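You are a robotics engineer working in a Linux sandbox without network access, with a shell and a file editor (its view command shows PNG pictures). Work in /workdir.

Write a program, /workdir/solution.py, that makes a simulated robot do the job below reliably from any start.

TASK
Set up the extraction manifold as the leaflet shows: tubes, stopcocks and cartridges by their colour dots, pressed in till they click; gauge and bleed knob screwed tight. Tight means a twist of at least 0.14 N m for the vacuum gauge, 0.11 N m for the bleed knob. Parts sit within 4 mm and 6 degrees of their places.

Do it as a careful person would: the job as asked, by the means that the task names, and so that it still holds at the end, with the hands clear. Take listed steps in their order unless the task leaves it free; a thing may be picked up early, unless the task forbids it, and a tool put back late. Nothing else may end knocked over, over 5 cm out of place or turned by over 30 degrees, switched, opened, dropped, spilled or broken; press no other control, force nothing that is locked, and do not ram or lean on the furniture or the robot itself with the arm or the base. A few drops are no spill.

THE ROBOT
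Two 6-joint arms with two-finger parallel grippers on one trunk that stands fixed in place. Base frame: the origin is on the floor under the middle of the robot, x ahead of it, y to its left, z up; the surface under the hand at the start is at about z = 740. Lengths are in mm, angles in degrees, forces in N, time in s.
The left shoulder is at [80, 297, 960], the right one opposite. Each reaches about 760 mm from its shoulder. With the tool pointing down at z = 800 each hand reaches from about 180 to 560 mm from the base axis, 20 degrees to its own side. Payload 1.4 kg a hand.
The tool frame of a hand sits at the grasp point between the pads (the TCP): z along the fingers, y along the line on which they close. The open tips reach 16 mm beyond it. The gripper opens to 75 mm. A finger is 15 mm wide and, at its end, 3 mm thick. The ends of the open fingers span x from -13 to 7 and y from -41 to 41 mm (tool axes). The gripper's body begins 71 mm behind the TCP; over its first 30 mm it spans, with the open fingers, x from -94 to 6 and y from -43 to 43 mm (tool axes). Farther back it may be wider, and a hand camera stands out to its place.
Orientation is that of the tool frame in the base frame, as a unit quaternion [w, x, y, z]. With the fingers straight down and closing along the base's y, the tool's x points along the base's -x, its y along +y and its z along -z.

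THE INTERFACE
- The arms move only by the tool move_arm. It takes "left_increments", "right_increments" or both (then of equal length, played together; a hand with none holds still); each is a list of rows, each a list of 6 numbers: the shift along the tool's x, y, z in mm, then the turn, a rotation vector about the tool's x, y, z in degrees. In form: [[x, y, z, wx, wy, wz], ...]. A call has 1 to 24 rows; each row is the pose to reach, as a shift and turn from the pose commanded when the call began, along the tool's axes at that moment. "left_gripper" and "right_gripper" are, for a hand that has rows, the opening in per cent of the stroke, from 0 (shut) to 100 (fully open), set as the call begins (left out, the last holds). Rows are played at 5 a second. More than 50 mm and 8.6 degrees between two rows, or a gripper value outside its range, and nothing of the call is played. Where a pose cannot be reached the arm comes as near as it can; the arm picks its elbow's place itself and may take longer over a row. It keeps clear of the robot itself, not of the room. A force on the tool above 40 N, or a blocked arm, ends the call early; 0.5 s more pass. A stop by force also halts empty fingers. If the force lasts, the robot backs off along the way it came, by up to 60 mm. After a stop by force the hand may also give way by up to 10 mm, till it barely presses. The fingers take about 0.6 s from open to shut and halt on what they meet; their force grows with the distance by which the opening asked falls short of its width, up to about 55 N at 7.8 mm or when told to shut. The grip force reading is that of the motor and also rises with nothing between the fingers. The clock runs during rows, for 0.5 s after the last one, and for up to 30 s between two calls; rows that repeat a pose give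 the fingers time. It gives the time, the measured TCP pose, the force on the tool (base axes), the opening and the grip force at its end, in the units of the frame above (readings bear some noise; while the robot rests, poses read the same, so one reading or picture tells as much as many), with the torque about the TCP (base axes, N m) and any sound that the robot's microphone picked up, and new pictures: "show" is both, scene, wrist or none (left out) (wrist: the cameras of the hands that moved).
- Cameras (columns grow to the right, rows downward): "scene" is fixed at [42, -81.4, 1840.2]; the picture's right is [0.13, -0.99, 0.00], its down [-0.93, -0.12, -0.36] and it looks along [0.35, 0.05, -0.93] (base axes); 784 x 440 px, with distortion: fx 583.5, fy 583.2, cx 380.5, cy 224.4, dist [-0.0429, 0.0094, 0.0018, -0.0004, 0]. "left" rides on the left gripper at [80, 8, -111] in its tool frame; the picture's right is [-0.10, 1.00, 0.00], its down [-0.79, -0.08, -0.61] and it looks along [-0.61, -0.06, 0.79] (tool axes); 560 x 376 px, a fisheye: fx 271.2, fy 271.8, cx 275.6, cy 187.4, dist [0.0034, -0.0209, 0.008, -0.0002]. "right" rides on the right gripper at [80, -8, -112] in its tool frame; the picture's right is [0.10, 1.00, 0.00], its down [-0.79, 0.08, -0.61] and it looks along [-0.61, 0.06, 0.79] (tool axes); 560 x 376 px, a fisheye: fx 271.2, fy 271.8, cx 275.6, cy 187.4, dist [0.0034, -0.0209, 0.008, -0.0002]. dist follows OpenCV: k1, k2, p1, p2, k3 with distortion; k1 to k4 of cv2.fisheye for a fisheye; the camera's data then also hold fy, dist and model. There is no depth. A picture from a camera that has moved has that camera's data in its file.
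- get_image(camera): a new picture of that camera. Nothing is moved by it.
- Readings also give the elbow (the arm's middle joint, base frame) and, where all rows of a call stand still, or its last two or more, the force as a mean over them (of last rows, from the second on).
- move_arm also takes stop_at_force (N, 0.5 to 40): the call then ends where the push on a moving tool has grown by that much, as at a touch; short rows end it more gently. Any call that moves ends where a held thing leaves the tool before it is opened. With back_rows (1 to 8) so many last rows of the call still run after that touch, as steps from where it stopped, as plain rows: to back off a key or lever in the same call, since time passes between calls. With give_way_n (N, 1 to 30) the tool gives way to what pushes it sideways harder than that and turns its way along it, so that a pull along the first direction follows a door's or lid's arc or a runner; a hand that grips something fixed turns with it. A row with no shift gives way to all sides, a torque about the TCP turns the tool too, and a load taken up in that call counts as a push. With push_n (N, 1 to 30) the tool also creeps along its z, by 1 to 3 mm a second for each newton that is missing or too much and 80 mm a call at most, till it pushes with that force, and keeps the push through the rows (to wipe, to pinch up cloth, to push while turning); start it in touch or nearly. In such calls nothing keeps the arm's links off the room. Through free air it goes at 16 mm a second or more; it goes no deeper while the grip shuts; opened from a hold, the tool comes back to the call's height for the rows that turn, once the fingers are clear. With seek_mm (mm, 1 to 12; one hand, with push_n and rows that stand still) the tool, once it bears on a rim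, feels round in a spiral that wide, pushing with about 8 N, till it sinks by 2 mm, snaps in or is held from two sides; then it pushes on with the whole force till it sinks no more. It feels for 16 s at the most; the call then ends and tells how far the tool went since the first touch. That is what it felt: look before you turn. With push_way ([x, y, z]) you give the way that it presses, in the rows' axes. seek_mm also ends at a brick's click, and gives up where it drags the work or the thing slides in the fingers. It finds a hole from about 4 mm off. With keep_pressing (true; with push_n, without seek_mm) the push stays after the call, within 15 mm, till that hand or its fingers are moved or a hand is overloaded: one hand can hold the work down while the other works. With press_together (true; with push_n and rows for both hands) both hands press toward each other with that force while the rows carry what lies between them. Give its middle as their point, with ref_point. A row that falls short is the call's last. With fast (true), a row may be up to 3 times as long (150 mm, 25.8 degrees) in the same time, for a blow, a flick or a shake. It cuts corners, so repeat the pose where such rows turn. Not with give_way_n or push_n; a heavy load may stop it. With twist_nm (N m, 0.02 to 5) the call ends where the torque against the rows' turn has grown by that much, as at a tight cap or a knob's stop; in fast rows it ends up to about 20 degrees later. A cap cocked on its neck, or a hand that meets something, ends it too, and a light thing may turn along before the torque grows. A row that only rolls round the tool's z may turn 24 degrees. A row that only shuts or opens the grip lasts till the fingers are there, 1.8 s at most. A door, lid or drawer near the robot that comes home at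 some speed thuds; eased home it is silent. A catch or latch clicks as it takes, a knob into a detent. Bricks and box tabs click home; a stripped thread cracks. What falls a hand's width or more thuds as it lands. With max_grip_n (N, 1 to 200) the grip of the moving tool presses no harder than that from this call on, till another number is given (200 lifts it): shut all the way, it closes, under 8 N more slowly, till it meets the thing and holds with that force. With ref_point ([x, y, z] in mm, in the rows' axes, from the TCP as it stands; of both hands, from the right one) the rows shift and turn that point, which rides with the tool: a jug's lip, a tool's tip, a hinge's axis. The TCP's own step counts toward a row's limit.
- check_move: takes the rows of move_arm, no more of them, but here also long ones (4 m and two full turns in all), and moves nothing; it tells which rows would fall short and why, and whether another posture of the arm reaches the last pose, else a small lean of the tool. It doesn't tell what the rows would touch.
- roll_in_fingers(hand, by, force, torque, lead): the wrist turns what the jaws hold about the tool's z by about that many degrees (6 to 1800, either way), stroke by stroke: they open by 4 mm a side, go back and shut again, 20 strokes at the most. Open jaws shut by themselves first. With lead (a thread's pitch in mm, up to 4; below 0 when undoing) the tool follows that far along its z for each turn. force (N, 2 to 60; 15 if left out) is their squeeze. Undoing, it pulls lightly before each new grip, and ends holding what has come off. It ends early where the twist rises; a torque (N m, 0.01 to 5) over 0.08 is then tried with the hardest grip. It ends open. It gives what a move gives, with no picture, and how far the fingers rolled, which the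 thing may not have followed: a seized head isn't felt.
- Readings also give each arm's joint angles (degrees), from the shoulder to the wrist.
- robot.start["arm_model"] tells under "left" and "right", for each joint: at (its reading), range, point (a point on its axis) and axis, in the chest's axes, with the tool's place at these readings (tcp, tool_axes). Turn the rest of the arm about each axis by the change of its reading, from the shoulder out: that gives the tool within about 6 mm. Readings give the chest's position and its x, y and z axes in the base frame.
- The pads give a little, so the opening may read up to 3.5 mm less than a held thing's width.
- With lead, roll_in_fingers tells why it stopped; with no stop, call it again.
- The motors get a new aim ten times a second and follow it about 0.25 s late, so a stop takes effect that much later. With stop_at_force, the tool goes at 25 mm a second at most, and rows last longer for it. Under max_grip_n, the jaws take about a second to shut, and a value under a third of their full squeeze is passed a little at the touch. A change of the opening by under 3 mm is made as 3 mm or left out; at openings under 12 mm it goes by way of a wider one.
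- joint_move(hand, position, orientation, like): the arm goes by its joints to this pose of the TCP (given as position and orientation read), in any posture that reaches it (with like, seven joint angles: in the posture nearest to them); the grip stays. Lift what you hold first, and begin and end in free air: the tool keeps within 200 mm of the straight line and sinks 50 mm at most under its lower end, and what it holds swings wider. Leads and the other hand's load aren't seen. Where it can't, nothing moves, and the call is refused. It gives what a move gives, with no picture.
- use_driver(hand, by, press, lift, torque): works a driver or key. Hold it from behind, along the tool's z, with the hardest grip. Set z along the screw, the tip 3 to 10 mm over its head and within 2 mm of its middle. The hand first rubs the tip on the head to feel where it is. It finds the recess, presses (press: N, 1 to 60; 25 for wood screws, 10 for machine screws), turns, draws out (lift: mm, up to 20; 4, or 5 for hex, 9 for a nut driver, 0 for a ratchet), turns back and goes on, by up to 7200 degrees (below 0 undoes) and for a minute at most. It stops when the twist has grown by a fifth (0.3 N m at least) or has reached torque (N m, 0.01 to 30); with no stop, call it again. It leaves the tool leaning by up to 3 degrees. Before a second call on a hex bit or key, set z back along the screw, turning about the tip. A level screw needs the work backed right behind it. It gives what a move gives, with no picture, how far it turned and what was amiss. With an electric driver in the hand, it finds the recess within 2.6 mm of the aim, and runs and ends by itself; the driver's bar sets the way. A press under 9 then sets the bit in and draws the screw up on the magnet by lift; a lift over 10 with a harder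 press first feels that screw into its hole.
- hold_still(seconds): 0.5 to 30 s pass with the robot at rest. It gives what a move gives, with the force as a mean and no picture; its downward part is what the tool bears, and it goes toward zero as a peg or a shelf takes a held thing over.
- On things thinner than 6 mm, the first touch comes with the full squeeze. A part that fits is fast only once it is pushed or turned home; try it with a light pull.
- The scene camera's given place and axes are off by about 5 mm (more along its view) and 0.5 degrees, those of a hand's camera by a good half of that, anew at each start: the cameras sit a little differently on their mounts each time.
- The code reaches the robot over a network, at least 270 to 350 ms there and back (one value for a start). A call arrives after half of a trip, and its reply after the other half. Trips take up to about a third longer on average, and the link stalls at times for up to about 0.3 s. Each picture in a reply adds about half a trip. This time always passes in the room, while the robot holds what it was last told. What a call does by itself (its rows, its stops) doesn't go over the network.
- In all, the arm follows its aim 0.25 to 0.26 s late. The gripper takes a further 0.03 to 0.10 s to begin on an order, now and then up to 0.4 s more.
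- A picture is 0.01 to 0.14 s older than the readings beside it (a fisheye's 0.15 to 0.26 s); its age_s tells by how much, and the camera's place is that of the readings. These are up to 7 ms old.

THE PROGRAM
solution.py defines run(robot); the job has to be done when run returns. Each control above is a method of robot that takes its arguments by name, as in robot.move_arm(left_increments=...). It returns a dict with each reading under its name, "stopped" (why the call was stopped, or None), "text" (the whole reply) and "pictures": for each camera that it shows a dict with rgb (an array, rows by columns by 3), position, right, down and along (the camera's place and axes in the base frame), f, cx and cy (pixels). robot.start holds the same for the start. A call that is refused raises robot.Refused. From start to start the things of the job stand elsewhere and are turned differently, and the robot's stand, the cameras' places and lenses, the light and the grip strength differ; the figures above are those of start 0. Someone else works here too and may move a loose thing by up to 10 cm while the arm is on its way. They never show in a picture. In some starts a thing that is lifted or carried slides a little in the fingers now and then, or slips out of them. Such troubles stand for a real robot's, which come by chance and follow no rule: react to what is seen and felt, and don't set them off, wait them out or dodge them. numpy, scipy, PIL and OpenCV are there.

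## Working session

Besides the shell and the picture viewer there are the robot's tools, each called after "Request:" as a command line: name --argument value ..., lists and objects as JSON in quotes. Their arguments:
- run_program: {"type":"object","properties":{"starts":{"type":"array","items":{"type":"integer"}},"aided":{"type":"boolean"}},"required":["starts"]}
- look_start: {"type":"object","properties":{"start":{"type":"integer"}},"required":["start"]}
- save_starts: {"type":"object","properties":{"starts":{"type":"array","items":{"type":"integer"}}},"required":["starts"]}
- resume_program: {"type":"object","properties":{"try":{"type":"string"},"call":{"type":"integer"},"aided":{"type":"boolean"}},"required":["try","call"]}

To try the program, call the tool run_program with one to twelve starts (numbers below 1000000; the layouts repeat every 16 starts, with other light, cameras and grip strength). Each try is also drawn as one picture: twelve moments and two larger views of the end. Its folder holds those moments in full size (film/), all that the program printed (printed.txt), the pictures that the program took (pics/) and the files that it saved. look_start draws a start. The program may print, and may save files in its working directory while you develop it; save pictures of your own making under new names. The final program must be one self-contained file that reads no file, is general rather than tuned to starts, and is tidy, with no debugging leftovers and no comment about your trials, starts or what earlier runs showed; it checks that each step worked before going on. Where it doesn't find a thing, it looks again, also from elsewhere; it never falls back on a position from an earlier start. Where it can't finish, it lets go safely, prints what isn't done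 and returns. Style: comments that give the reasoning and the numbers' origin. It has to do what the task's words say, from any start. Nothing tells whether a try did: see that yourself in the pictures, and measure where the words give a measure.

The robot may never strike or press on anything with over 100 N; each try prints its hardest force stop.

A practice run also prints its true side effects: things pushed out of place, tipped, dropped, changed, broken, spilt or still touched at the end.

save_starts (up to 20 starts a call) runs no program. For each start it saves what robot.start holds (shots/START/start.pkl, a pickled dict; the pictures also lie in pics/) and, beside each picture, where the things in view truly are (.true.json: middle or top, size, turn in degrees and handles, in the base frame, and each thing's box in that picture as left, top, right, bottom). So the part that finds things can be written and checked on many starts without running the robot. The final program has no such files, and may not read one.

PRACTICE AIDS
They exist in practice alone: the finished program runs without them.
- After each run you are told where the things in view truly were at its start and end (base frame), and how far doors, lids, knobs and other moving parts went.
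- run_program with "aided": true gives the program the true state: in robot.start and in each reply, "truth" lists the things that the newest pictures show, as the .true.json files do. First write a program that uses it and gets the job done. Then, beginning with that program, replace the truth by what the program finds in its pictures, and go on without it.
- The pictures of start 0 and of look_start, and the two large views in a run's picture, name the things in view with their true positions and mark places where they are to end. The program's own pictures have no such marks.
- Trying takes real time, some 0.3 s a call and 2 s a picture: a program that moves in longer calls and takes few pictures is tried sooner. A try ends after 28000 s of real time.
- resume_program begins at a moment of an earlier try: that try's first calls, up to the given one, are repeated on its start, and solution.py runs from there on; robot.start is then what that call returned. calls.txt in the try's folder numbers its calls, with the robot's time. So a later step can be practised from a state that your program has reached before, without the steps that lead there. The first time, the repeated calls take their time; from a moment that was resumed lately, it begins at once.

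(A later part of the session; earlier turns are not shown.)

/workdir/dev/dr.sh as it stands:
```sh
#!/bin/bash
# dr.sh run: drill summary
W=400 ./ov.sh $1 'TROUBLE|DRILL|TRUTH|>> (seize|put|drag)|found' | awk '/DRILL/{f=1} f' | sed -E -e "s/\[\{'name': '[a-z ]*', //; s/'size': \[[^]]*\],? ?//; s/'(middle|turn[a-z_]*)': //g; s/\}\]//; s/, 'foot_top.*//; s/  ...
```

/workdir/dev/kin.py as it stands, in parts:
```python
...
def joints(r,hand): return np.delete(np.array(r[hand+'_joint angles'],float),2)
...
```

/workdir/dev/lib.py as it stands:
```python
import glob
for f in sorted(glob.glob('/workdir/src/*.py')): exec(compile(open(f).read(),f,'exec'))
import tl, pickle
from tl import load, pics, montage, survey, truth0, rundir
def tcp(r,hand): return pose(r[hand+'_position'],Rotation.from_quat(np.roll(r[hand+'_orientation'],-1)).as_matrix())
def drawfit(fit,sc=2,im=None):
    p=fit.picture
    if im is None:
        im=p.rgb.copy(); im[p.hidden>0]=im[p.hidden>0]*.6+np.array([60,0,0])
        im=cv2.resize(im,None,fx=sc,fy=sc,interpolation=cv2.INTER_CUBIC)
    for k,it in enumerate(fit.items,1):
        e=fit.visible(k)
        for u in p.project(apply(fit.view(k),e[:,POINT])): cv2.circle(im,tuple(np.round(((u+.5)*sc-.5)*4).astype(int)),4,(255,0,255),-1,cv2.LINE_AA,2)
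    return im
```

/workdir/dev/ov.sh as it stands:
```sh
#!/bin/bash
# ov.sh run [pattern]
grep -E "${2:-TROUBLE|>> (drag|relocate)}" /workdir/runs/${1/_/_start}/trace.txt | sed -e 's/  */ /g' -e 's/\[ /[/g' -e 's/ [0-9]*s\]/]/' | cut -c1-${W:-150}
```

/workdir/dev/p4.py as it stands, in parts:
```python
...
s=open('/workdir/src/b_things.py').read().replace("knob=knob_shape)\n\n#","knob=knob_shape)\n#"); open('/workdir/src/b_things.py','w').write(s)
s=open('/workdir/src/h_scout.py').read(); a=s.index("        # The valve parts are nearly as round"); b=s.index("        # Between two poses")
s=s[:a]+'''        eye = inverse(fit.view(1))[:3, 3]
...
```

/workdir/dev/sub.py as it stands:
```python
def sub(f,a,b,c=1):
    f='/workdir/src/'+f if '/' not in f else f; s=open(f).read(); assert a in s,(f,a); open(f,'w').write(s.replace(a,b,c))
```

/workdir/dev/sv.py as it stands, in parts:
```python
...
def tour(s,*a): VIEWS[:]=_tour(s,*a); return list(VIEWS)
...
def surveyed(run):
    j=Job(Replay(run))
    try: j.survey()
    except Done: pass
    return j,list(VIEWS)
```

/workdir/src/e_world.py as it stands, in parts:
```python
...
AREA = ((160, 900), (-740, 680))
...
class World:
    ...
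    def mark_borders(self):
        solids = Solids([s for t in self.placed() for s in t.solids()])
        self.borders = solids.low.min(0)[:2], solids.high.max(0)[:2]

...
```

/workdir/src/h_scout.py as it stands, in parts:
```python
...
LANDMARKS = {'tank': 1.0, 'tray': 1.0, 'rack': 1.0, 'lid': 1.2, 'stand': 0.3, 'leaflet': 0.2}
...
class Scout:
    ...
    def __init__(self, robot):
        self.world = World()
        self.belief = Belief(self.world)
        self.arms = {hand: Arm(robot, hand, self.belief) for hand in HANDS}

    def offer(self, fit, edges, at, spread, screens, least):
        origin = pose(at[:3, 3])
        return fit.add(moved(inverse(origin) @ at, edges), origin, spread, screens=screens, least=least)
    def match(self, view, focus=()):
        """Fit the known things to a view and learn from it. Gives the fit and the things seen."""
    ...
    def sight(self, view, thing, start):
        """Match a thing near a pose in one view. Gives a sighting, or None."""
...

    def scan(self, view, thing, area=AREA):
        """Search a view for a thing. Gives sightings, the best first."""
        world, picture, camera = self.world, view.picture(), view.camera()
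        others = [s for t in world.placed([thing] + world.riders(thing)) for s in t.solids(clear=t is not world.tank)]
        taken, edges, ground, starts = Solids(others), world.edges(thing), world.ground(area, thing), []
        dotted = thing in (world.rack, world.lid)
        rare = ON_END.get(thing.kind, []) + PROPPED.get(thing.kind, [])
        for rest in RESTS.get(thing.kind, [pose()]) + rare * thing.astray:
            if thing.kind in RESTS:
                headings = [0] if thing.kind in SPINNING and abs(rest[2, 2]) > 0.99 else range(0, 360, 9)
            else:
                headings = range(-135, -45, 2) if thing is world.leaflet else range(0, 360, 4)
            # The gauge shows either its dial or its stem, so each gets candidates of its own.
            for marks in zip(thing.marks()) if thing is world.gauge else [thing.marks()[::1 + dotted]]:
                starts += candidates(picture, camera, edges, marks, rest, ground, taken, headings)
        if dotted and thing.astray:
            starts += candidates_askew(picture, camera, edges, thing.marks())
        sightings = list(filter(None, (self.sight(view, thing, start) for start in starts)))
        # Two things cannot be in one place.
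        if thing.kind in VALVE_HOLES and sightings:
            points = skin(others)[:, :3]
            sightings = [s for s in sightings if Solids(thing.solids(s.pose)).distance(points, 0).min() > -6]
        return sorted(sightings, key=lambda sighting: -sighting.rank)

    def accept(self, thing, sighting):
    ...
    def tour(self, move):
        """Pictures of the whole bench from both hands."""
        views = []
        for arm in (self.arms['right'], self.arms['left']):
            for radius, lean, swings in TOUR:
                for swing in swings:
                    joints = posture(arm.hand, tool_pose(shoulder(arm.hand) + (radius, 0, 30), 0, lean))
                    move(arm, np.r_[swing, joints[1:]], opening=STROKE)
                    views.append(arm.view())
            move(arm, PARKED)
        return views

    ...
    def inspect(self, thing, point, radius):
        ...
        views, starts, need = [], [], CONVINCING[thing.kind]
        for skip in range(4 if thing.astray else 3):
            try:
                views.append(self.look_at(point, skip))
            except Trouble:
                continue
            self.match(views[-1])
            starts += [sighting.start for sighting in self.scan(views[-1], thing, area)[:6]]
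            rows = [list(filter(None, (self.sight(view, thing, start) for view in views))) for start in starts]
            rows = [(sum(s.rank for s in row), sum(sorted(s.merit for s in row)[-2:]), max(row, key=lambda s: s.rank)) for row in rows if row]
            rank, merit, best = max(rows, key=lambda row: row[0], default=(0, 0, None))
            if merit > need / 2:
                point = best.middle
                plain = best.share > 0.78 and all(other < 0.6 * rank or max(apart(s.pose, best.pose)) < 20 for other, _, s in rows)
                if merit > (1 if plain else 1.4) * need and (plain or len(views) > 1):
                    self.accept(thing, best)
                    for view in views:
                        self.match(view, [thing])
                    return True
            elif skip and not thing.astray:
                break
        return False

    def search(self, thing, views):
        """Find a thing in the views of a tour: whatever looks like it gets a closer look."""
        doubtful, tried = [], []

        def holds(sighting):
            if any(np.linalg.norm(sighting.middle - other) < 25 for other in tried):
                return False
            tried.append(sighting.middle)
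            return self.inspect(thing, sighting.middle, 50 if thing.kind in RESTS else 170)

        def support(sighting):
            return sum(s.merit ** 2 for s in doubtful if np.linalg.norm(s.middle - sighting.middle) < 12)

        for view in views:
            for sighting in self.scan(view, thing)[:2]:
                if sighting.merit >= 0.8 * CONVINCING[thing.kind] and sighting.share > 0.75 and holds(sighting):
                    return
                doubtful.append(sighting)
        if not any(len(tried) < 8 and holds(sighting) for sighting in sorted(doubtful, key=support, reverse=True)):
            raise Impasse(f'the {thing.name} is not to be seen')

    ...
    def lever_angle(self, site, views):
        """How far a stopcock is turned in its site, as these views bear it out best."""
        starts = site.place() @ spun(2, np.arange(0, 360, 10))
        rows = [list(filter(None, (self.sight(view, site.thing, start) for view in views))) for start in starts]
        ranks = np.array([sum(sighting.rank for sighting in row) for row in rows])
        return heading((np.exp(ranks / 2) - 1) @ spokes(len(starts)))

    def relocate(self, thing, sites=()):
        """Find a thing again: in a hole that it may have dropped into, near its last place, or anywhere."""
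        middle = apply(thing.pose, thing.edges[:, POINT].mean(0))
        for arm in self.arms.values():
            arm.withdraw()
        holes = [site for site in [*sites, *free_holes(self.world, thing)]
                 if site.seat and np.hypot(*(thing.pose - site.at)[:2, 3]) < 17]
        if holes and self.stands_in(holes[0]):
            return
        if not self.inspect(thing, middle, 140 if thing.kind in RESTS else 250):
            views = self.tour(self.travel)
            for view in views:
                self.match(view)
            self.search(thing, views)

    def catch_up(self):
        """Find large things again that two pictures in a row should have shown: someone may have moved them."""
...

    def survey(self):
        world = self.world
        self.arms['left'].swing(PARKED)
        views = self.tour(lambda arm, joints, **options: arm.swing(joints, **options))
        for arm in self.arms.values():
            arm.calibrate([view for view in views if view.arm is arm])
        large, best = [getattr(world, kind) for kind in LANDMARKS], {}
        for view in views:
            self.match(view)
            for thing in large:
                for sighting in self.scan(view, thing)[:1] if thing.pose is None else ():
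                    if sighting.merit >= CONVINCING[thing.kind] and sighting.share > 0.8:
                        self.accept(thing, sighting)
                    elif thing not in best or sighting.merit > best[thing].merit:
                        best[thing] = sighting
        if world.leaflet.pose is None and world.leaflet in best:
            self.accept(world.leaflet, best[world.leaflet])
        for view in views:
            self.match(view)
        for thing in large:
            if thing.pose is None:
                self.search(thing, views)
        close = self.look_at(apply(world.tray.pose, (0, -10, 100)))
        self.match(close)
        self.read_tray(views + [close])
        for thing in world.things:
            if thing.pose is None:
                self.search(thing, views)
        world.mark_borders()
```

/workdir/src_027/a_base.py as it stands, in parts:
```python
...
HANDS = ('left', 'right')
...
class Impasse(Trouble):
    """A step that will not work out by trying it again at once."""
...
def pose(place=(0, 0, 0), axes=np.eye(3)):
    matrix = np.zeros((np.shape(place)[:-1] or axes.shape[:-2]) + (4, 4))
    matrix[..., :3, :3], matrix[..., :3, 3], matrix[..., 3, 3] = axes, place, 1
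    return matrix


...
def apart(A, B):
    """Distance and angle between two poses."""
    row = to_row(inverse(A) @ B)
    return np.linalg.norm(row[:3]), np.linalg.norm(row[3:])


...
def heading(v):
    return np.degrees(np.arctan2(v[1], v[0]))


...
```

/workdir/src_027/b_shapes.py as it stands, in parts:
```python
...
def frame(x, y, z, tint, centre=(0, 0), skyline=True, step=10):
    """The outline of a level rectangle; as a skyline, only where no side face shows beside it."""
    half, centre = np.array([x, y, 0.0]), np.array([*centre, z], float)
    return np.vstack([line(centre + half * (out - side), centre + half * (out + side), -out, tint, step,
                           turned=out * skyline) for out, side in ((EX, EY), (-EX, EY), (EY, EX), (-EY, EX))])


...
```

```bash
cd /workdir; cat src/i_hands.py src/j_job.py
```

```text
# ---------------------------------------------------------------- taking and placing

# Where to try next if a part misses its hole: across and along the closing line. Across comes
# first, as only that way can a part have shifted between the pads.
ASIDE = ((0, 0), (0, 0), (1.5, 0), (-1.5, 0), (0, 1.5), (0, -1.5), (3, 0), (-3, 0), (4.5, 0), (-4.5, 0))


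class Handler(Scout):
    """Takes things and puts them down, each time aiming from a picture taken just before."""

    def lower(self, arm, T, step):
        """Go down to a pose or till something bears; friction can fake a light touch, so it is tried twice."""
        for force in (6, 11):
            if arm.line(T, step, stop_at_force=force) or arm.place()[2, 3] < T[2, 3] + 6.5:
                return

    def approach(self, arm, site, frame_, opening):
        """Bring the open fingers round a thing."""
        thing = site.thing

        def at(height):
            return raised(thing.pose @ frame_, height)

        self.travel(arm, at(site.hover(frame_)), opening)
        self.confirm(arm, thing)
        if max(apart(site.at, thing.pose)) > 6:
            raise Trouble(f'the {thing.name} is not quite where it seemed')
        if site.hover(frame_) > 36:
            arm.line(at(site.hover(frame_) - 9), 4)
        arm.line(at(18), 6)
        if thing.seat is None:
            self.confirm(arm, thing)
        self.lower(arm, at(0), 4)
        if apart(arm.place(), at(0))[0] > 7:
            thing.astray = thing.seat is None
            raise Trouble(f'the fingers do not get round the {thing.name}')

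    def seize(self, arm, site, number):
        thing, table = site.thing, site.table
        frame_, width, span = table.frame[number], table.width[number], table.span[number]
        opening = site.opening(arm.hand, frame_, span)
        self.approach(arm, site, frame_, opening)
        # The pads bring a thing into the middle and square it to themselves; the rest of a miss stays.
        miss = to_row(inverse(arm.place()) @ thing.pose @ frame_) * (1, 0, 1, 0, 1, 0)
        arm.grip(0, max_grip_n=200)
        if not width - PAD_GIVE < arm.gap < span + 2.5:
            thing.astray = thing.seat is None or arm.gap < width
            arm.grip(opening)
            raise Trouble(f'the fingers missed the {thing.name}')
        if thing is self.world.lid:
            frame_ = table.frame[table.key == table.key[number]][0]
        arm.take(thing, from_row(miss) @ inverse(frame_), width, span)

    def put(self, arm, site):
        """Set the held thing into a site and let go of it."""
        thing, planned, spin = arm.load, None, None

        def at(height):
            return raised(site.place() @ spin @ inverse(arm.hold), height)

        for across, along in ASIDE:
            # A thing that has slid far in the fingers needs another pose of the hand.
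            for _ in range(2):
                if planned is None or max(apart(planned, arm.hold)) > 6:
                    planned, (cost, spin) = arm.hold, site.spin_for(arm.hand, arm.hold, arm.span)
                    if np.isinf(cost):
                        raise Trouble(f'the {thing.name} lies badly in the hand')
                    self.travel(arm, at(site.lift))
                    if site.seat is self.world.tray or site.seat and thing.kind in VALVE_HOLES:
                        self.confirm(arm, site.seat)
                    else:
                        self.match(arm.view())
            arm.line(at(site.depth + 12), 3.5)
            self.match(arm.view())
            closing = unit(at(0)[:3, 1] * (1, 1, 0))
            aside = across * np.cross(closing, EZ) + along * closing
            aim = pose(aside) @ at(0)
            # Near full stretch a small turn of the tool is a large one of the elbow, which overshoots.
            if site.seat is self.world.lid and apart(aim, arm.place())[1] < 2.5:
                aim = pose(aside - self.offset(arm, site)) @ arm.place()
            # Short steps use up the joints' friction before the part meets the rim.
            for height in (5.5, 3, 2.5, 2):
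                arm.line(raised(aim, site.depth + height), 2, stop_at_force=8)
                if height < 4 and np.hypot(*(self.offset(arm, site) - aside)[:2]) < 0.6:
                    break
            if site.seat is self.world.lid:
                arm.line(raised(aim, site.depth - 4), 1.5)
                seated = self.click_home(arm, site)
            else:
                self.lower(arm, raised(aim, -4), 2 if site.depth < 30 else 4.5)
                seated = self.offset(arm, site)[2] < max(3.5, site.depth / 6)
            if seated:
                if site.seat is self.world.tank and thing.kind in VALVE_HOLES:
                    arm.press(8)
                self.release(arm, site, spin)
                return
            arm.line(raised(arm.place(), site.depth + 14 - self.offset(arm, site)[2]), 5, trust=0)
        raise Trouble(f'the {thing.name} does not go in')

    def offset(self, arm, site):
        """How far the foot of the thing in the hand is from its place."""
        return (arm.place() @ arm.hold - site.place())[:3, 3]

    def click_home(self, arm, site):
        """Press a part into its socket till it snaps. False if it has missed the socket.

        One that is in but does not snap stays there: pulling it out would lift the lid.
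        """
        part, rim = arm.load, site.depth - 2.5
        # The fits take up to 25 N, and friction in the joints eats some 6 N of what is asked.
        for most in (32, 41):
            # A cartridge is tight from the start; the other parts drop most of the way.
            part.done = arm.press(most, np.inf if part.kind == 'cartridge' else site.place()[2, 3] + rim)
            offset = self.offset(arm, site)
            if part.done or np.hypot(*offset[:2]) > 4.5 or not -4 < offset[2] < rim:
                return part.done
        return True

    def release(self, arm, site, spin):
        thing = arm.load
        frame_ = spin @ inverse(arm.hold)
        arm.relax()
        if site.seat is None:
            site.local = pose(self.offset(arm, site) * (1, 1, 0)) @ site.local
        arm.load = thing.holder = None
        self.settle(thing, site, spin)
        arm.grip(site.opening(arm.hand, frame_, arm.span))
        arm.line(raised(arm.place(), site.hover(frame_)))

    def set_down(self, arm):
        """Get rid of a held thing where it can be taken anew: in a free hole, or else on the bench."""
        thing = arm.load
        for find in (free_holes, free_spots):
            sites = find(self.world, thing)
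            costs = [site.spin_for(arm.hand, arm.hold, arm.span)[0] for site in sites]
            for k in np.argsort(costs)[:2]:
                if arm.load and np.isfinite(costs[k]):
                    with contextlib.suppress(Trouble):
                        self.put(arm, sites[k])
        if arm.load:
            self.let_go(arm)

    def let_go(self, arm):
        """Lower a held thing, leaning as it does, onto the most open spot in reach."""
        thing, room, now = arm.load, bench_room(self.world, arm.load), pose(axes=arm.place()[:3, :3])
        points = skin(thing.solids(now @ arm.hold))[:, :3]
        height = BENCH + 30 - min(points[:, 2].min(), -12)
        spots = [spun(2, swing, shoulder(arm.hand) * (1, 1, 0)) @ spun(2, yaw, (radius, 0, height))
                 for swing in range(-72, 73, 8) for radius in (280, 350, 420) for yaw in range(0, 360, 20)]
        spot = min(spots, key=lambda T: strain(posture(arm.hand, T @ now)) + 600 / max(room(apply(T, points)).min(), 1))
        self.travel(arm, spot @ now)
        self.lower(arm, raised(spot @ now, -36), 3)
        arm.relax()
        arm.lose()
        arm.grip(STROKE)
        arm.withdraw()

    def fetch(self, site):
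        """Get a small thing out of an awkward place with any pinch, and put it where it can be taken properly."""
        hand, frame_, opening = rough_grip(site)
        arm, thing = self.arms[hand], site.thing
        self.approach(arm, site, frame_, opening)
        arm.grip(0, max_grip_n=25)
        if arm.gap < 3:
            thing.astray = True
            arm.grip(opening)
            raise Trouble(f'the fingers missed the {thing.name}')
        # It may still turn between the pads, so only nearly shut fingers mean that it is lost.
        arm.take(thing, inverse(frame_), PAD_GIVE + 3, opening)
        arm.withdraw()
        self.let_go(arm)

    def drag(self, site):
        """Pull the lid along the bench toward where it can be lifted."""
        pull = best_drag(self.world, site)
        if pull is None:
            raise Impasse('the lid is out of reach')
        hand, frame_, hook, shift = pull
        arm, opening = self.arms[hand], 60 if hook else 32
        self.approach(arm, site, frame_, opening)
        if not hook:
            arm.grip(0, max_grip_n=30)
        # The soft wrist is set against the lid's friction of about 2 N, and a hook is kept down.
        start, force = arm.place(), 2 * unit(shift) - 1.0 * hook * EZ
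        count = int(np.linalg.norm(shift) / 7) + 1
        arm.follow([straining(hand, pose(shift * k / count) @ start, force * min(1, k / 3), 16 * EZ)
                    for k in range(1, count + 1)], 0, stop_at_force=18)
        arm.relax()
        self.world.put(site.thing, pose((arm.place() - start)[:3, 3] * (1, 1, 0)) @ site.thing.pose)
        site.thing.astray = True
        arm.grip(opening)
        arm.withdraw()

    def recover(self, thing, sites):
        """Get back to empty hands and a known place for the thing."""
        for arm in self.arms.values():
            arm.withdraw()
            if arm.load:
                self.set_down(arm)
        self.catch_up()
        if thing.astray:
            self.relocate(thing, sites)

    def bring(self, thing, goals):
        """Carry a thing to one of the sites that `goals` gives, with as many stops and new tries as it needs."""
        sites, reason = goals(), 'it takes too many stops'
        for _ in range(10):
            try:
                self.recover(thing, sites)
                local = thing.pose if thing.seat is None else inverse(thing.seat.pose) @ thing.pose
                start, ends = Site(self.world, thing, thing.seat, local, thing.depth), goals()
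                if not ends:
                    return
                leg = route(self.world, start, ends)
                if leg:
                    hand, number, end = leg
                    arm, sites = self.arms[hand], [start, end]
                    self.seize(arm, start, number)
                    arm.line(raised(arm.place(), start.lift))
                    self.put(arm, end)
                    if end in ends:
                        return
                    # A stopcock that was held by the very tips may have turned, so it is looked at again.
                    thing.astray = thing.kind == 'stopcock' and not start.table.firm[number]
                elif thing is self.world.lid and start.own.high[:, 2].max() < BENCH + LID_TOP + 5:
                    self.drag(start)
                elif thing.kind in RESTS and thing.seat is None:
                    self.fetch(start)
                else:
                    raise Impasse(f'no hand can bring the {thing.name} to its place')
            except Impasse:
                raise
            except Trouble as trouble:
                reason = trouble
                self.world.mishaps += [arm.place() for arm in self.arms.values()]
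        raise Impasse(f'gave up on the {thing.name}: {reason}')


# ---------------------------------------------------------------- the job

# Valve parts: how deep they drop before the thread takes, how deep they end, the pitch, and a
# grip that slips at about 0.35 N m. So the fingers act as a torque wrench, at twice what is asked.
THREADS = {'gauge': (4.5, 8.5, 1.25, 24), 'knob': (0, 6.5, 1.1, 26)}
# The twist that counts as tight, over what the joints' friction takes: 0.14 N m and three times the
# noise of a mean of two readings.
TIGHT = 0.195


class Job(Handler):
    """The steps of the leaflet."""

    def __init__(self, robot):
        super().__init__(robot)
        self.reasons = {}

    def fit(self, thing, seat, place, depth):
        def goals():
            there = thing.seat is seat and not thing.astray and apart(thing.pose, seat.pose @ pose(place))[0] < 10
            return [] if there else [Site(self.world, thing, seat, pose(place), depth)]

        self.bring(thing, goals)

    def fit_valve(self, thing):
        tank, depth = self.world.tank, THREADS[thing.kind][0]
        place = *VALVE_HOLES[thing.kind], BLOCK_TOP - depth
        self.fit(thing, tank, place, depth)
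        for _ in range(3):
            self.screw(thing)
            if thing.done:
                return
            self.put(thing.holder, Site(self.world, thing, tank, pose(place), depth))
        raise Trouble(f'the thread of the {thing.name} does not take')

    def screw(self, thing):
        """Turn a valve part clockwise, stroke by stroke, till the fingers slip on it.

        After the first turn it gets a light pull; if the thread has not taken, it stays in the hand.
        """
        world, (first, last, pitch, squeeze) = self.world, THREADS[thing.kind]
        hole = pose((*VALVE_HOLES[thing.kind], BLOCK_TOP))
        hand, frame_, angle = best_stroke(Site(world, thing, world.tank, raised(hole, -last)))
        arm, width = self.arms[hand], ROUND_GRIPS[thing.kind][0]
        angles, opening = np.linspace(0, angle, int(angle / 7.5) + 2), width + 2 * SLACK
        site = Site(world, thing, world.tank, raised(hole, -thing.depth))
        thing.pose = site.at

        def at(angle_, depth):
            return world.tank.pose @ raised(hole, -min(depth, last)) @ spun(2, -angle_) @ frame_

        # The arm's error changes along the stroke, so its far end gets a picture too.
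        self.travel(arm, at(angle, thing.depth - site.hover(frame_)), opening)
        self.match(arm.view())
        self.approach(arm, site, frame_, opening)
        twists, length = [0.0] * 3, round(360 * (last - first) / pitch)
        for turned in range(round(360 * (thing.depth - first) / pitch), length + 4 * 360, angle):
            # In the first turn the hand runs ahead of the thread, which presses the part into it.
            depth, lead = first + pitch * turned / 360, pitch / 360 + (turned < 360) / angle
            arm.follow([at(a, depth + lead * a) for a in angles[1:]], 0.5, True, opening=0, max_grip_n=squeeze)
            twists.append(arm.torque[2])
            if abs(arm.gap - width) > PAD_GIVE:
                arm.relax()
                arm.grip(opening)
                world.mishaps.append(arm.place())
                thing.astray = turned < 360
                raise Trouble(f'the fingers slipped off the {thing.name}')
            if turned < 360 <= turned + angle and not self.holds_fast(arm):
                arm.take(thing, inverse(frame_), width, width)
                arm.withdraw()
                return
            arm.follow([at(a, depth + pitch * angle / 360) for a in angles[-2::-1]], 0, True, opening=opening)
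            # No stroke more than needed: at about 0.5 N m the tank begins to turn on the bench.
            thing.done = np.mean(twists[-2:]) > np.clip(np.median(twists), 0, 0.08) + TIGHT
            if turned >= 360:
                thing.depth = last if thing.done else min(depth, last)
                thing.pose = world.tank.pose @ raised(hole, -thing.depth)
            if thing.done:
                arm.withdraw()
                self.belief.loosen(world.tank, (1.5, 1.5, 0, 0, 0, 1))
                self.confirm(arm, thing)
                return
            # Past the thread's length, a weak twist means that the fingers slip too soon.
            if turned > length + 180:
                squeeze = min(1.1 * squeeze, 45)
        raise Impasse(f'the {thing.name} does not get tight')

    def holds_fast(self, arm):
        start = arm.place()
        arm.line(raised(start, 9), 1.5, stop_at_force=7)
        if (arm.place() - start)[2, 3] > 5.5:
            return False
        arm.line(start, 2, trust=0)
        return True

    def fit_into_tank(self, thing, height):
        """The rack and the lid: a picture has to show them in place."""
        tank = self.world.tank
        self.fit(thing, tank, (0, 0, height), TANK_RIM - height)
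        arm = min(self.arms.values(), key=lambda some: apart(some.place(), tank.pose)[0])
        for skip in range(3):
            if thing in self.match(self.look_at(apply(tank.pose, (0, 0, 140)), skip) if skip else arm.view())[1]:
                if max(apart(thing.pose, raised(tank.pose, height))) < 4:
                    thing.done = True
                    return
        raise Trouble(f'the {thing.name} does not sit right')

    def fit_tube(self, tube):
        self.fit(tube, self.world.rack, (PORTS[tube.colour], 0, 4), RACK_TOP - 4)
        tube.done = True

    def stand_up(self, part):
        """A lying part goes into the tray first, while the lid is not yet in the way."""
        with contextlib.suppress(Trouble):
            self.bring(part, lambda: [] if part.seat else free_holes(self.world, part))

    def fit_on_lid(self, part):
        """Stopcocks and the plug go 7 mm into the lid, cartridges 8 mm into the stopcocks."""
        lid, x = self.world.lid, PORTS[part.colour or 'grey']
        height, depth = (LID_TOP + 20, 8) if part.kind == 'cartridge' else (LID_TOP - 7, 7)
        if part.kind == 'cartridge' and not any(t.kind == 'stopcock' and t.colour == part.colour for t in self.world.riders(lid)):
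            raise Impasse(f'the {part.name} has no stopcock to go on')
        if part.seat is lid and not part.astray:
            self.press_again(part)
        else:
            self.fit(part, lid, (x, 0, height), depth)
        if not part.done:
            raise Trouble(f'the {part.name} was not heard to click')

    def press_again(self, part):
        """Press a part that stands in its socket, with the grip that suits that place best."""
        site = Site(self.world, part, part.seat, inverse(part.seat.pose) @ part.pose, part.depth)
        cost, hand, number = transfer(site, site)
        if np.isinf(cost):
            raise Impasse(f'no hand gets at the {part.name}')
        arm, frame_ = self.arms[hand], site.table.frame[number]
        self.seize(arm, site, number)
        self.click_home(arm, site)
        self.release(arm, site, frame_ @ arm.hold)

    def attempt(self, step, things):
        """Do a step for each of the things; one that fails is tried again after the others."""
        for _ in range(3):
            for thing in things:
                if not thing.done:
                    try:
                        step(thing)
                    except Trouble as trouble:
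                        self.reasons[thing] = trouble
        return all(thing.done for thing in things)

    def assemble(self):
        world = self.world
        # From the far port to the near one, so that nothing is carried over parts that stand already.
        tubes, cartridges, stopcocks = (sorted(world.parts[kind], key=lambda t: -PORTS[t.colour]) for kind in TRAY_ROWS)
        self.attempt(self.fit_valve, [world.gauge, world.knob])
        if self.attempt(lambda rack: self.fit_into_tank(rack, TANK_FLOOR), [world.rack]) and self.attempt(self.fit_tube, tubes):
            for cartridge in cartridges:
                self.stand_up(cartridge)
            if self.attempt(lambda lid: self.fit_into_tank(lid, LID_HEIGHT), [world.lid]):
                self.attempt(self.fit_on_lid, [world.plug] + stopcocks)
                self.attempt(self.fit_on_lid, cartridges)

    def finish(self):
        """Empty hands, out of the way, and a word on what is left."""
        for arm in self.arms.values():
            with contextlib.suppress(Trouble):
                arm.withdraw()
                if arm.load:
                    self.set_down(arm)
                self.travel(arm, PARKED)
        world = self.world
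        for thing in world.things:
            if not thing.done and thing not in (world.tank, world.tray, world.stand, world.leaflet):
                print(f'Not done: the {thing.name} ({self.reasons.get(thing, "an earlier step failed")}).')


def run(robot):
    job = Job(robot)
    try:
        job.survey()
        job.assemble()
    except Exception as trouble:
        # Whatever has gone wrong, the hands are still to be emptied and the rest is to be reported.
        print(f'Stopped: {trouble}.')
    job.finish()
```

```bash
cd /workdir; cat src/d_arm.py
```

```text
# ---------------------------------------------------------------- the arm and its shape

# Lengths and ranges as in robot.start['arm_model'], without the third joint, which is fixed.
SIDE = {'left': -1.0, 'right': 1.0}
UPPER_ARM, FOREARM, WRIST, HAND, OFFSET = 264.0, (245.0, 60.0), 74.0, 166.3, 44.0
RANGES = np.array([[-148, 173], [-88, 118], [2, 175], [-88, 88], [2, 178], [-118, 118]]) + (0.3, -0.3)
# Plans keep inside these: the elbow and the wrist's yaw stop short of the postures in which they lose
# a direction, and the roll short of its end by what its reading may be off.
LIMITS = np.array([[-148, 173], [-88, 118], [28, 175], [-88, 88], [12, 168], [-115, 115.0]])
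STROKE, PAD_GIVE = 75.0, 4.0
# How hard each joint pulls toward its aim, in N m a radian, from pressing on fixed things.
STIFFNESS = np.array([400, 400, 350, 15, 10, 10])
# The play of the first joint to either side, from pictures taken after moves in both directions.
PLAY = 0.13


def shoulder(hand):
    return np.array([60, -300 * SIDE[hand], 960])


def camera_place(hand):
    return np.array([84, -8 * SIDE[hand], -117])


def links(hand, joints):
    """The frame after each joint, and the tool's."""
    side = SIDE[hand]
    return list(itertools.accumulate([
        spun(2, side * joints[0], shoulder(hand)), spun(1, joints[1], (20, 0, 0)),
        spun(1, joints[2] - 90, (0, 0, UPPER_ARM)), spun(1, joints[3], (FOREARM[0], 0, FOREARM[1])),
        spun(2, side * (90 - joints[4]), (WRIST, 0, 0)), spun(0, side * joints[5]),
        spun(1, 90, (HAND, 0, -OFFSET))], np.matmul))


def posture(hand, T):
    """Joint angles for one tool pose or many, elbow up. Out of reach, the elbow comes out all but straight."""
    side = SIDE[hand]
    x, y, z = np.moveaxis(T[..., :3, 3] - HAND * T[..., :3, 2] - OFFSET * T[..., :3, 0] - shoulder(hand), -1, 0)
    swing = np.arctan2(y, x)
    axes = turn(2, -np.degrees(swing)) @ T[..., :3, :3]
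    yaw = np.arcsin(np.clip(axes[..., 1, 2], -1, 1))
    pitch = np.arctan2(-axes[..., 2, 2], axes[..., 0, 2])
    roll = np.arctan2(axes[..., 1, 0], axes[..., 1, 1])
    out, up = np.hypot(x, y) - 20 - WRIST * np.cos(pitch), z + WRIST * np.sin(pitch)
    fore = np.hypot(*FOREARM)
    bend = np.arccos(np.clip((out ** 2 + up ** 2 - UPPER_ARM ** 2 - fore ** 2) / (2 * UPPER_ARM * fore), -1, 0.99))
    lift = np.arctan2(out, up) - np.arctan2(fore * np.sin(bend), UPPER_ARM + fore * np.cos(bend))
    elbow = bend + np.arctan2(*FOREARM[::-1])
    angles = side * swing, lift, elbow, pitch - lift - elbow + np.pi / 2, np.pi / 2 - side * yaw, side * roll
    return np.degrees(np.stack(angles, -1))


def leeway(joints):
    """How far each joint is from the nearer end of its range."""
    return np.minimum(joints - LIMITS[:, 0], LIMITS[:, 1] - joints)


def joint_slopes(hand, joints):
    """How the tool shifts and turns, in its own axes, for a degree of each joint."""
    frames = links(hand, joints)
    axes = np.array([frame_[:3, k] for frame_, k in zip(frames, (2, 1, 1, 1, 2, 0))])
    axes[[0, 4, 5]] *= SIDE[hand] * np.array([[1], [-1], [1]])
    levers = frames[6][:3, 3] - np.array([frame_[:3, 3] for frame_ in frames[:6]])
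    return np.hstack([np.radians(np.cross(axes, levers)) @ frames[6][:3, :3], axes @ frames[6][:3, :3]]).T


def stretch(hand, joints, wrench):
    """How far beyond its angle each joint has to aim for a force and a torque (N mm) in the tool's axes."""
    return np.degrees(np.r_[np.degrees(wrench[:3]), wrench[3:]] @ joint_slopes(hand, joints) / 1000 / STIFFNESS)


def straining(hand, T, force, point):
    """The aim at which a tool that is held at T pushes with a force, given in the base's axes, on a point."""
    joints, force = posture(hand, T), T[:3, :3].T @ force
    return links(hand, joints + stretch(hand, joints, np.r_[force, np.cross(point, force)]))[6]


def within_a_row(step):
    """A row may be 50 mm and 8.6 degrees from the one before."""
    return step / max(1, np.linalg.norm(step[:3]) / 49, np.linalg.norm(step[3:]) / 8.4)


def finger_points():
    """The skin of a finger from its pad at y = 0, as the other hand's camera showed it: a wedge."""
    points = []
    for z in (16, 13, 10, 6, 2, -2, -7, -12, -18, -24, -30, -36, -43, -50, -56, -62):
        far = np.interp(z, (-62, -47, 16), (-94, -58, -7))
        thick = np.interp(z, (-46, -35, -24, -4, 16), (26, 19, 13, 6.5, 2.7))
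        xs = np.linspace(far, 7.5, int((7.5 - far) / (4 if z > -10 else 7)) + 2)
        points += [(x, y, z) for x in xs for y in (0, thick)]
        points += [(x, y, z) for x in (far, 7.5) for y in np.arange(5, thick - 2, 6)]
    return np.array(points)


def finger_outline():
    """The open fingers' outline as their own camera sees it: slanted back, outer side, tip."""
    edges = []
    for side in (1, -1):
        for start, end, inward, step in (((-8.9, 37.35, 12), (-41.4, 37.35, -36), EY, 3),
                                         ((8.4, 38.7, 12), (8.5, 43.5, -15), -EY, 2.5),
                                         ((8.5, 43.5, -15), (8.7, 55.7, -45), -EY, 2.5),
                                         ((5.6, 38.1, 16), (5.6, 39.4, 16), -EX - EZ, 1)):
            mirror = np.array([1, side, 1])
            edges.append(line(mirror * start, mirror * end, mirror * inward, -LIGHT, step, least=-1))
    return np.vstack(edges)


def box_points(x, y, z, step):
    axes = [np.linspace(low, high, int((high - low) / step) + 2) for low, high in (x, y, z)]
    points = np.stack(np.meshgrid(*axes), -1).reshape(-1, 3)
    return points[((points == points.min(0)) | (points == points.max(0))).any(1)]


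def balls(start, end, radius):
    count = int(np.linalg.norm(np.subtract(end, start)) / radius * 1.5) + 1
    return np.column_stack([np.linspace(start, end, count), np.full(count, radius)])


FINGER = finger_points()
BODY = box_points((-94, 6), (-43, 43), (-92, -62), 11)
# The forearm and the wrist's motors, in the frames of their links.
ARM_BALLS = {2: np.vstack([balls((0, 0, 0), (60, 0, 60), 50), balls((60, 0, 60), (245, 0, 60), 45)]),
             3: np.vstack([balls((10, 0, 0), (74, 0, 0), 42), balls((68, 0, 40), (68, 0, 72), 42)])}


def skin(solids):
    """Points on the surface of these solids, as balls without a radius."""
    parts = []
    for T, half, rounded in solids:
        points = box_points(*zip(-half, half), 12 if half.max() > 60 else 7)
        if rounded:
            points[:, :2] *= rounded / np.maximum(np.hypot(*points[:, :2].T), rounded)[:, None]
        parts.append(apply(T, points))
    return np.pad(np.vstack(parts), ((0, 0), (0, 1)))


@functools.cache
def hand_balls(hand, gap):
    """The hand as small and large balls; the small ones grow away from the tips, whose place is known best."""
    points = np.vstack([FINGER + (0, gap / 2, 0), FINGER * (1, -1, 1) - (0, gap / 2, 0), BODY])
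    camera = camera_place(hand)
    return (np.column_stack([points, np.clip((6 - points[:, 2]) * 0.04, 0, 4)]),
            np.vstack([balls((-OFFSET, 0, -110), (-OFFSET, 0, -180), 38), balls((-10, 0, -117), camera, 11),
                       balls(camera, camera, 26)]))
```

```bash
cd /workdir/dev; cat > p10.py <<'E'
from sub import sub
f='h_scout.py'
sub(f,'''    def scan(self, view, thing, area=AREA):''','''    def judge(self, views, thing, starts):
        """For each of these poses: how well all the views bear it out, and their sightings, the best first."""
        rows = [list(filter(None, (self.sight(view, thing, start) for view in views))) for start in starts]
        return [(sum(s.rank for s in row), sorted(row, key=lambda s: -s.rank)) for row in rows]

    def scan(self, view, thing, area=AREA):''')
sub(f,'''            rows = [list(filter(None, (self.sight(view, thing, start) for view in views))) for start in starts]
            rows = [(sum(s.rank for s in row), sum(sorted(s.merit for s in row)[-2:]), max(row, key=lambda s: s.rank)) for row in rows if row]
            rank, merit, best = max(rows, key=lambda row: row[0], default=(0, 0, None))
            if merit > need / 2:
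                point = best.middle
                plain = best.share > 0.78 and all(other < 0.6 * rank or max(apart(s.pose, best.pose)) < 20 for other, _, s in rows)
''','''            verdicts = self.judge(views, thing, starts)
            rank, row = max(verdicts, key=lambda verdict: verdict[0], default=(0, []))
            merit = sum(sorted(s.merit for s in row)[-2:])
            if merit > need / 2:
                best, point = row[0], row[0].middle
                plain = best.share > 0.78 and all(other < 0.6 * rank or max(apart(rival[0].pose, best.pose)) < 20
                                                  for other, rival in verdicts if rival)
''')
sub(f,'''        rows = [list(filter(None, (self.sight(view, site.thing, start) for view in views))) for start in starts]
        ranks = np.array([sum(sighting.rank for sighting in row) for row in rows])
''','''        ranks = np.array([rank for rank, _ in self.judge(views, site.thing, starts)])
''')
sub(f,'''        large, best = [getattr(world, kind) for kind in LANDMARKS], {}
''','''        large = [world.tank, world.tray, world.rack, world.lid, world.stand]
''')
sub(f,'''                    elif thing not in best or sighting.merit > best[thing].merit:
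                        best[thing] = sighting
        if world.leaflet.pose is None and world.leaflet in best:
            self.accept(world.leaflet, best[world.leaflet])
        for view in views:
            self.match(view)
        for thing in large:
            if thing.pose is None:
                self.search(thing, views)
''','''        self.find_leaflet(views)
        for view in views:
            self.match(view)
        for thing in large:
            if thing.pose is None:
                self.find(thing, views)
''')
sub(f,'''            if thing.pose is None:
                self.search(thing, views)
        world.mark_borders()''','''            if thing.pose is None:
                self.find(thing, views)
        world.mark_borders()''')
sub(f,'''    def survey(self):''','''    def find_leaflet(self, views):
        """In one view any long pale edge can pass for the leaflet's, so all views vote."""
        leaflet = self.world.leaflet
        sightings = sorted((s for view in views for s in self.scan(view, leaflet)[:2]), key=lambda s: -s.merit)
        if sightings:
            verdicts = self.judge(views, leaflet, [s.start for s in sightings[:12]])
            self.accept(leaflet, max(verdicts, key=lambda verdict: verdict[0])[1][0])

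    def survey(self):''')
sub(f,'''        """Find a thing in the views of a tour: whatever looks like it gets a closer look."""''','''        """Look for a thing in the views of a tour: whatever looks like it gets a closer look."""''')
sub(f,'''holds(sighting):
                    return
                doubtful.append(sighting)
        if not any(len(tried) < 8 and holds(sighting) for sighting in sorted(doubtful, key=support, reverse=True)):
            raise Impasse(f'the {thing.name} is not to be seen')
''','''holds(sighting):
                    return True
                doubtful.append(sighting)
        return any(len(tried) < 8 and holds(sighting) for sighting in sorted(doubtful, key=support, reverse=True))

    def find(self, thing, views=()):
        """Find a thing in the views that there are, or else in those of a new tour."""
        if not self.search(thing, views):
            views = self.tour(self.travel)
            for view in views:
                self.match(view)
            if not self.search(thing, views):
                raise Impasse(f'the {thing.name} is not to be seen')
''')
sub(f,'''            views = self.tour(self.travel)
            for view in views:
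                self.match(view)
            self.search(thing, views)

    def catch_up''','''            self.find(thing)

    def catch_up''')
sub(f,'''        """Pictures of the whole bench from both hands."""
        views = []
''','''        """Pictures of the whole bench from both hands; each tour takes them from other places than the last."""
        views, aside = [], next(self.asides)
''')
sub(f,'np.r_[swing, joints[1:]]','np.r_[swing + aside, joints[1:]]')
sub(f,'''for hand in HANDS}

    def offer''','''for hand in HANDS}
        self.asides = itertools.cycle((0, -14, 8))

    def offer''')
E
python p10.py; cat > t101.py <<'E'
from sv import *
for run in sys.argv[1:]:
    t0=time.time(); j,V=surveyed(run); w=j.world; t=w.leaflet; print(int(run[4:])%16,run,t.pose[:2,3],round(heading(t.pose[:,0]),1),[t.kind for t in w.things[:6] if t.pose is None],f'{time.time()-t0:.0f}s',flush=True)
E
export OMP_NUM_THREADS=1; python t101.py 027_64 028_1 028_2 029_3 024_3 026_51 028_4 029_5 028_6 028_7 > o1.txt & python t101.py 029_8 028_9 029_10 029_11 029_12 026_60 028_13 029_14 029_15 027_79; wait; cat o1.txt
```

```text
8 029_8 [620.3 -85.5] -97.2 [] 131s
9 028_9 [702.6 -72.9] -85.7 [] 29s
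10 029_10 [726.9 -30.7] -97.6 [] 25s
11 029_11 [759.2  -8.9] -85.3 ['rack', 'lid'] 34s
12 029_12 [ 674.2 -119.2] -88.5 [] 25s
12 026_60 [ 673.4 -118.4] -89.1 [] 29s
13 028_13 [612.6 176.2] -91.0 [] 22s
14 029_14 [686.4 -55.9] -87.3 [] 24s
15 029_15 [546.8 -94.5] -104.9 [] 35s
15 027_79 [549.6 -94.8] -104.6 ['stand'] 36s
```

```bash
cd /workdir/dev; cat x12.py; for r in 029_12 029_14; do grep -n "DRILL\|drill" ../runs/${r/_/_start}/trace.txt | cut -c1-150; done; ./dr.sh 029_12 | tail -32 | cut -c1-200
```

```text
# recovery drill: the program itself opens the fingers in mid-carry, once for each of a few parts
MAXT=30; MAXS=4500
DROP={}; RNG=[None]
_sw=Arm.swing
def swing(self,end,**o):
    t=self.load
    if t in DROP:
        start=posture(self.hand,self.place()); d=np.linalg.norm((links(self.hand,end)[6]-self.place())[:3,3])
        if DROP[t]<d:
            share=DROP.pop(t)/d; _sw(self,start+(end-start)*share)
            say('DRILL drop',t.name,(self.place()@self.hold)[:3,3]); self.load=None
            self.follow([links(self.hand,start+(end-start)*min(1,share+k*6/d))[6] for k in (1,2,3)],opening=self.gap+8)
            self.load=t; self.grip(0)
        else: DROP[t]-=d
    return _sw(self,end,**o)
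Arm.swing=swing
_rl=Scout.relocate
def relocate(self,thing,*a):
    try: return _rl(self,thing,*a)
    finally:
        key={'plug':'stopper'}.get(thing.kind,thing.kind)
        say('TRUTH',[{k:v for k,v in t.items() if k not in('box','handles')} for n,t in LOG.truth.items() if key in n and (thing.colour or '') in n and 'stand' not in n],'believed',apply(thing.pose,thing.edges[:,POINT].mean(0)))
Scout.relocate=relocate
def body(job):
    w=job.world; rng=np.random.default_rng(int(abs(w.tank.pose[0,3]))); 
    def drill(t):
        DROP[t]=rng.uniform(.1,1.05)*np.linalg.norm(apply(w.tank.pose,(*VALVE_HOLES[t.kind],60) if t.kind in VALVE_HOLES else (PORTS.get(t.colour,0),0,180))-t.pose[:3,3]); return t
    def once(step,t):
        try: step(t)
        except Trouble as e: job.reasons[t]=e
        print(t.kind,int(t.done),job.reasons.get(t,''),'(no drop)'*(t in DROP),end='; ')
    c=COLOURS[rng.integers(3)]; by=lambda k:[t for t in w.parts[k] if t.colour==c][0]
    for v in (w.gauge,w.knob): once(lambda t:(job.fit(t,w.tank,(*VALVE_HOLES[t.kind],BLOCK_TOP-THREADS[t.kind][0]),THREADS[t.kind][0]),setattr(t,'done',True)),drill(v))
    once(lambda t: job.fit_into_tank(t,TANK_FLOOR),drill(w.rack))
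    if not w.rack.done: return
    once(job.fit_tube,drill(by('tube')))
    once(lambda t: job.fit_into_tank(t,LID_HEIGHT),drill(w.lid))
    if not w.lid.done: return
    once(job.fit_on_lid,drill(by('stopcock')))
    once(job.fit_on_lid,drill(by('cartridge')))
Job.finish=lambda s:None
113:[69 258s] DRILL drop gauge [ 270.5 -284.5  785.8]
169:[110 398s] DRILL drop knob [ 277.8 -233.5  811.9]
295:[207 668s] DRILL drop rack [ 399.8 -416.1  775.5]
354:[248 805s] DRILL drop red tube [410.6  53.3 883.8]
507:[355 1178s] DRILL drop lid [ 461.6 -411.   831.9]
558:[388 1283s] DRILL drop red stopcock [425.1  91.6 865.8]
113:[66 241s] DRILL drop gauge [274.2   9.8 787.6]
175:[111 363s] DRILL drop knob [ 602.3 -282.6  796.1]
231:[150 456s] DRILL drop rack [ 366.6 -189.3  857. ]
298:[196 582s] DRILL drop green tube [407.8  24.2 878.7]
448:[300 944s] DRILL drop lid [499.2 -88.2 886.2]
508:[342 1048s] DRILL drop green stopcock [506.4 -27.7 920.1]
[263] put tube@tray[-105 0 4]
[276] found tray 453 0.88 [480 161 739] [-0 -0 1] -63.8
[276] TRUTH []
[276] TROUBLE the tray was not seen where it had been
[276] put tube@tray[-105 0 4]
[293] seize tube@tray[-105 -0 4] left lean25 tilt0 h93
[304] put tube@rack[-90 0 4]
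[318] drag lid@bench[598 -201 739]
[335] found lid 156 0.86 [623 -373 739] [0 -0 1] 97.7
[335] TRUTH centre: [633, -363, 761], yaw: 98, tilt: 0
[335] drag lid@bench[623 -373 739]
[346] found lid 182 0 [466 -397 739] [0 -0 1] 96.6
[346] TRUTH centre: [482, -387, 761], yaw: 98, tilt: 0
[346] seize lid@bench[466 -397 739] right lean5 tilt0 h40
[353] put lid@tank[0 0 104]
[355] DRILL drop lid [461 -411 831]
[357] TROUBLE the lid slipped out
[359] found lid 158 0.95 [470 -406 739] [0 -0 1] 135.2
[359] TRUTH centre: [486, -396, 761], yaw: 137, tilt: 0
[359] seize lid@bench[470 -406 739] right lean5 tilt0 h40
[366] put lid@tank[0 0 104]
[380] seize stopcock@tray[21 -48 22] right lean25 tilt0 h29
[387] put stopcock@lid[-90 0 35]
[388] DRILL drop stopcock [425 91 865]
[390] TROUBLE the stopcock slipped out
[395] found stopcock 54 0.98 [422 61 746 ] [-0 -0 0 ] -55.1
[395] TRUTH centre: [410, 63, 745], yaw: -62, tilt: 88
[395] seize stopcock@bench[422 61 746 ] left lean55 tilt0 h31
[404] put stopcock@tray[21 -48 22]
[420] TRUTH centre: [457, 128, 779], yaw: 32, tilt: 0
[420] TROUBLE no hand can bring the stopcock to its place
[420] TROUBLE the cartridge has no stopcock to go on
```

```bash
cd /workdir/dev; cat o1.txt; free -m; ps aux --sort=-rss | head -5 | cut -c1-200; export OMP_NUM_THREADS=1; cat >> t101.py <<'E'
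import resource; print('peak MB',resource.getrusage(resource.RUSAGE_SELF).ru_maxrss//1024)
E
python t101.py 027_64 028_1 028_2 029_3 024_3 026_51 028_4 029_5 028_6 028_7
```

```text
               total        used        free      shared  buff/cache   available
Mem:            3984         375        3571          13         264        3609
Swap:              0           0           0
USER       PID %CPU %MEM    VSZ   RSS TTY      STAT START   TIME COMMAND
root         1  0.4  0.3  67296 15016 ?        S<Ll Jan03   2:55 /process_api --firecracker-init --addr 0.0.0.0:2024 --max-ws-buffer-size 32768 --block-local-connections --log-vsock-port 5002 --contro
agent    11005  0.0  0.1   7112  4220 ?        R    07:46   0:00 ps aux --sort=-rss
agent     1290  0.0  0.0   6172  3700 ?        Ss   Jan03   0:00 bash /dev/fd/3
0 027_64 [587.   27.1] -98.9 [] 29s
1 028_1 [584.7 -92.2] -85.2 [] 25s
2 028_2 [647.8 -39. ] -99.1 [] 23s
3 029_3 [ 701.4 -142.3] -84.7 [] 24s
3 024_3 [ 701.  -145.5] -84.9 [] 27s
3 026_51 [ 699.2 -139.9] -84.6 [] 26s
4 028_4 [688.   61.9] -93.5 [] 23s
5 029_5 [ 602.2 -113.2] -96.5 [] 23s
6 028_6 [ 667.6 -112.7] -90.5 [] 19s
7 028_7 [ 568.6 -141.3] -91.9 [] 18s
peak MB 2603
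```

```bash
cd /workdir/dev; export OMP_NUM_THREADS=1; cat > t102.py <<'E'
from sv import *
import resource,lib
def rss(): return resource.getrusage(resource.RUSAGE_SELF).ru_maxrss//1024
def watch(cls,name):
    f=getattr(cls,name)
    def g(*a,**k):
        b=rss(); r=f(*a,**k)
        if rss()>b+50: print(name,b,rss())
        return r
    setattr(cls,name,g)
for c,n in ((lib,'candidates'),(lib,'screened'),(lib,'contrast'),(Fit,'search'),(Solids,'distance')): watch(c,n)
print(rss()); surveyed('027_64'); print(rss())
E
python t102.py; cat ../src/b_shapes.py | sed -n 1,149p | grep -n "class Solids" -A48
```

```text
95
2602
114:class Solids:
115-    """A set of placed solids that tells how far points are from it."""
116-
117-    def __init__(self, solids):
118-        self.poses = np.array([s[0] for s in solids]).reshape(-1, 4, 4)
119-        self.halves = np.array([s[1] for s in solids]).reshape(-1, 3)
120-        self.rounds = np.array([s[2] for s in solids])
121-        extent = np.einsum('mij,mj->mi', np.abs(self.poses[:, :3, :3]), self.halves)
122-        self.low, self.high = self.poses[:, :3, 3] - extent, self.poses[:, :3, 3] + extent
123-
124-    def distance(self, points, within):
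125-        """Distance of each point, below 0 inside; exact only up to `within`."""
126-        result = np.full(len(points), float(within))
127-        near = ((self.low < points.max(0) + within) & (self.high > points.min(0) - within)).all(1)
128-        for m in np.flatnonzero(near):
129-            close = np.flatnonzero(((points > self.low[m] - within) & (points < self.high[m] + within)).all(1))
130-            if len(close):
131-                over = np.abs((points[close] - self.poses[m, :3, 3]) @ self.poses[m, :3, :3]) - self.halves[m]
132-                a, b = over[:, 0] + self.rounds[m], over[:, 1] + self.rounds[m]
133-                a, b = outside(a, b) - self.rounds[m], over[:, 2]
134-                result[close] = np.minimum(result[close], outside(a, b))
135-        return result
136-
137-    def top(self, points):
138-        """How high the solids, which have to stand upright, reach over or under each point."""
139-        heights = np.full(points.shape[:-1], BENCH)
140-        for T, half, high in zip(self.poses, self.halves, self.high):
141-            inside = (np.abs((points[..., :2] - T[:2, 3]) @ T[:2, :2]) < half[:2]).all(-1)
142-            heights[inside] = np.maximum(heights[inside], high[2])
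143-        return heights
144-
145-
146-def outside(a, b):
147-    return np.hypot(np.maximum(a, 0), np.maximum(b, 0)) + np.minimum(np.maximum(a, b), 0)
148-
149-
```

```bash
cd /workdir/dev; export OMP_NUM_THREADS=1; cat > t102.py <<'E'
from sv import *
import resource,sys
def rss(): return resource.getrusage(resource.RUSAGE_SELF).ru_maxrss//1024
last=[rss()]
def prof(frame,ev,arg):
    if ev in('return','c_return'):
        r=rss()
        if r>last[0]+150:
            print(r,frame.f_code.co_name,frame.f_lineno,frame.f_back.f_code.co_name); last[0]=r
sys.setprofile(prof); surveyed('027_64')
E
python t102.py | head -20
```

```text
250 screened 123 candidates
401 gradient 1374 __init__
557 gradient 1374 __init__
709 gradient 1374 __init__
864 gradient 1374 __init__
1015 gradient 1374 __init__
1170 gradient 1374 __init__
1326 gradient 1374 __init__
1478 gradient 1374 __init__
1633 gradient 1374 __init__
1784 gradient 1374 __init__
1939 gradient 1374 __init__
2091 gradient 1374 __init__
2245 gradient 1374 __init__
2402 gradient 1374 __init__
2554 gradient 1374 __init__Exception ignored in: <function _removeHandlerRef at 0x7f882b827240>
Traceback (most recent call last):
  File "/workdir/dev/t102.py", line 7, in prof
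  File "/workdir/dev/t102.py", line 3, in rss
TypeError: 'NoneType' object is not callable
```

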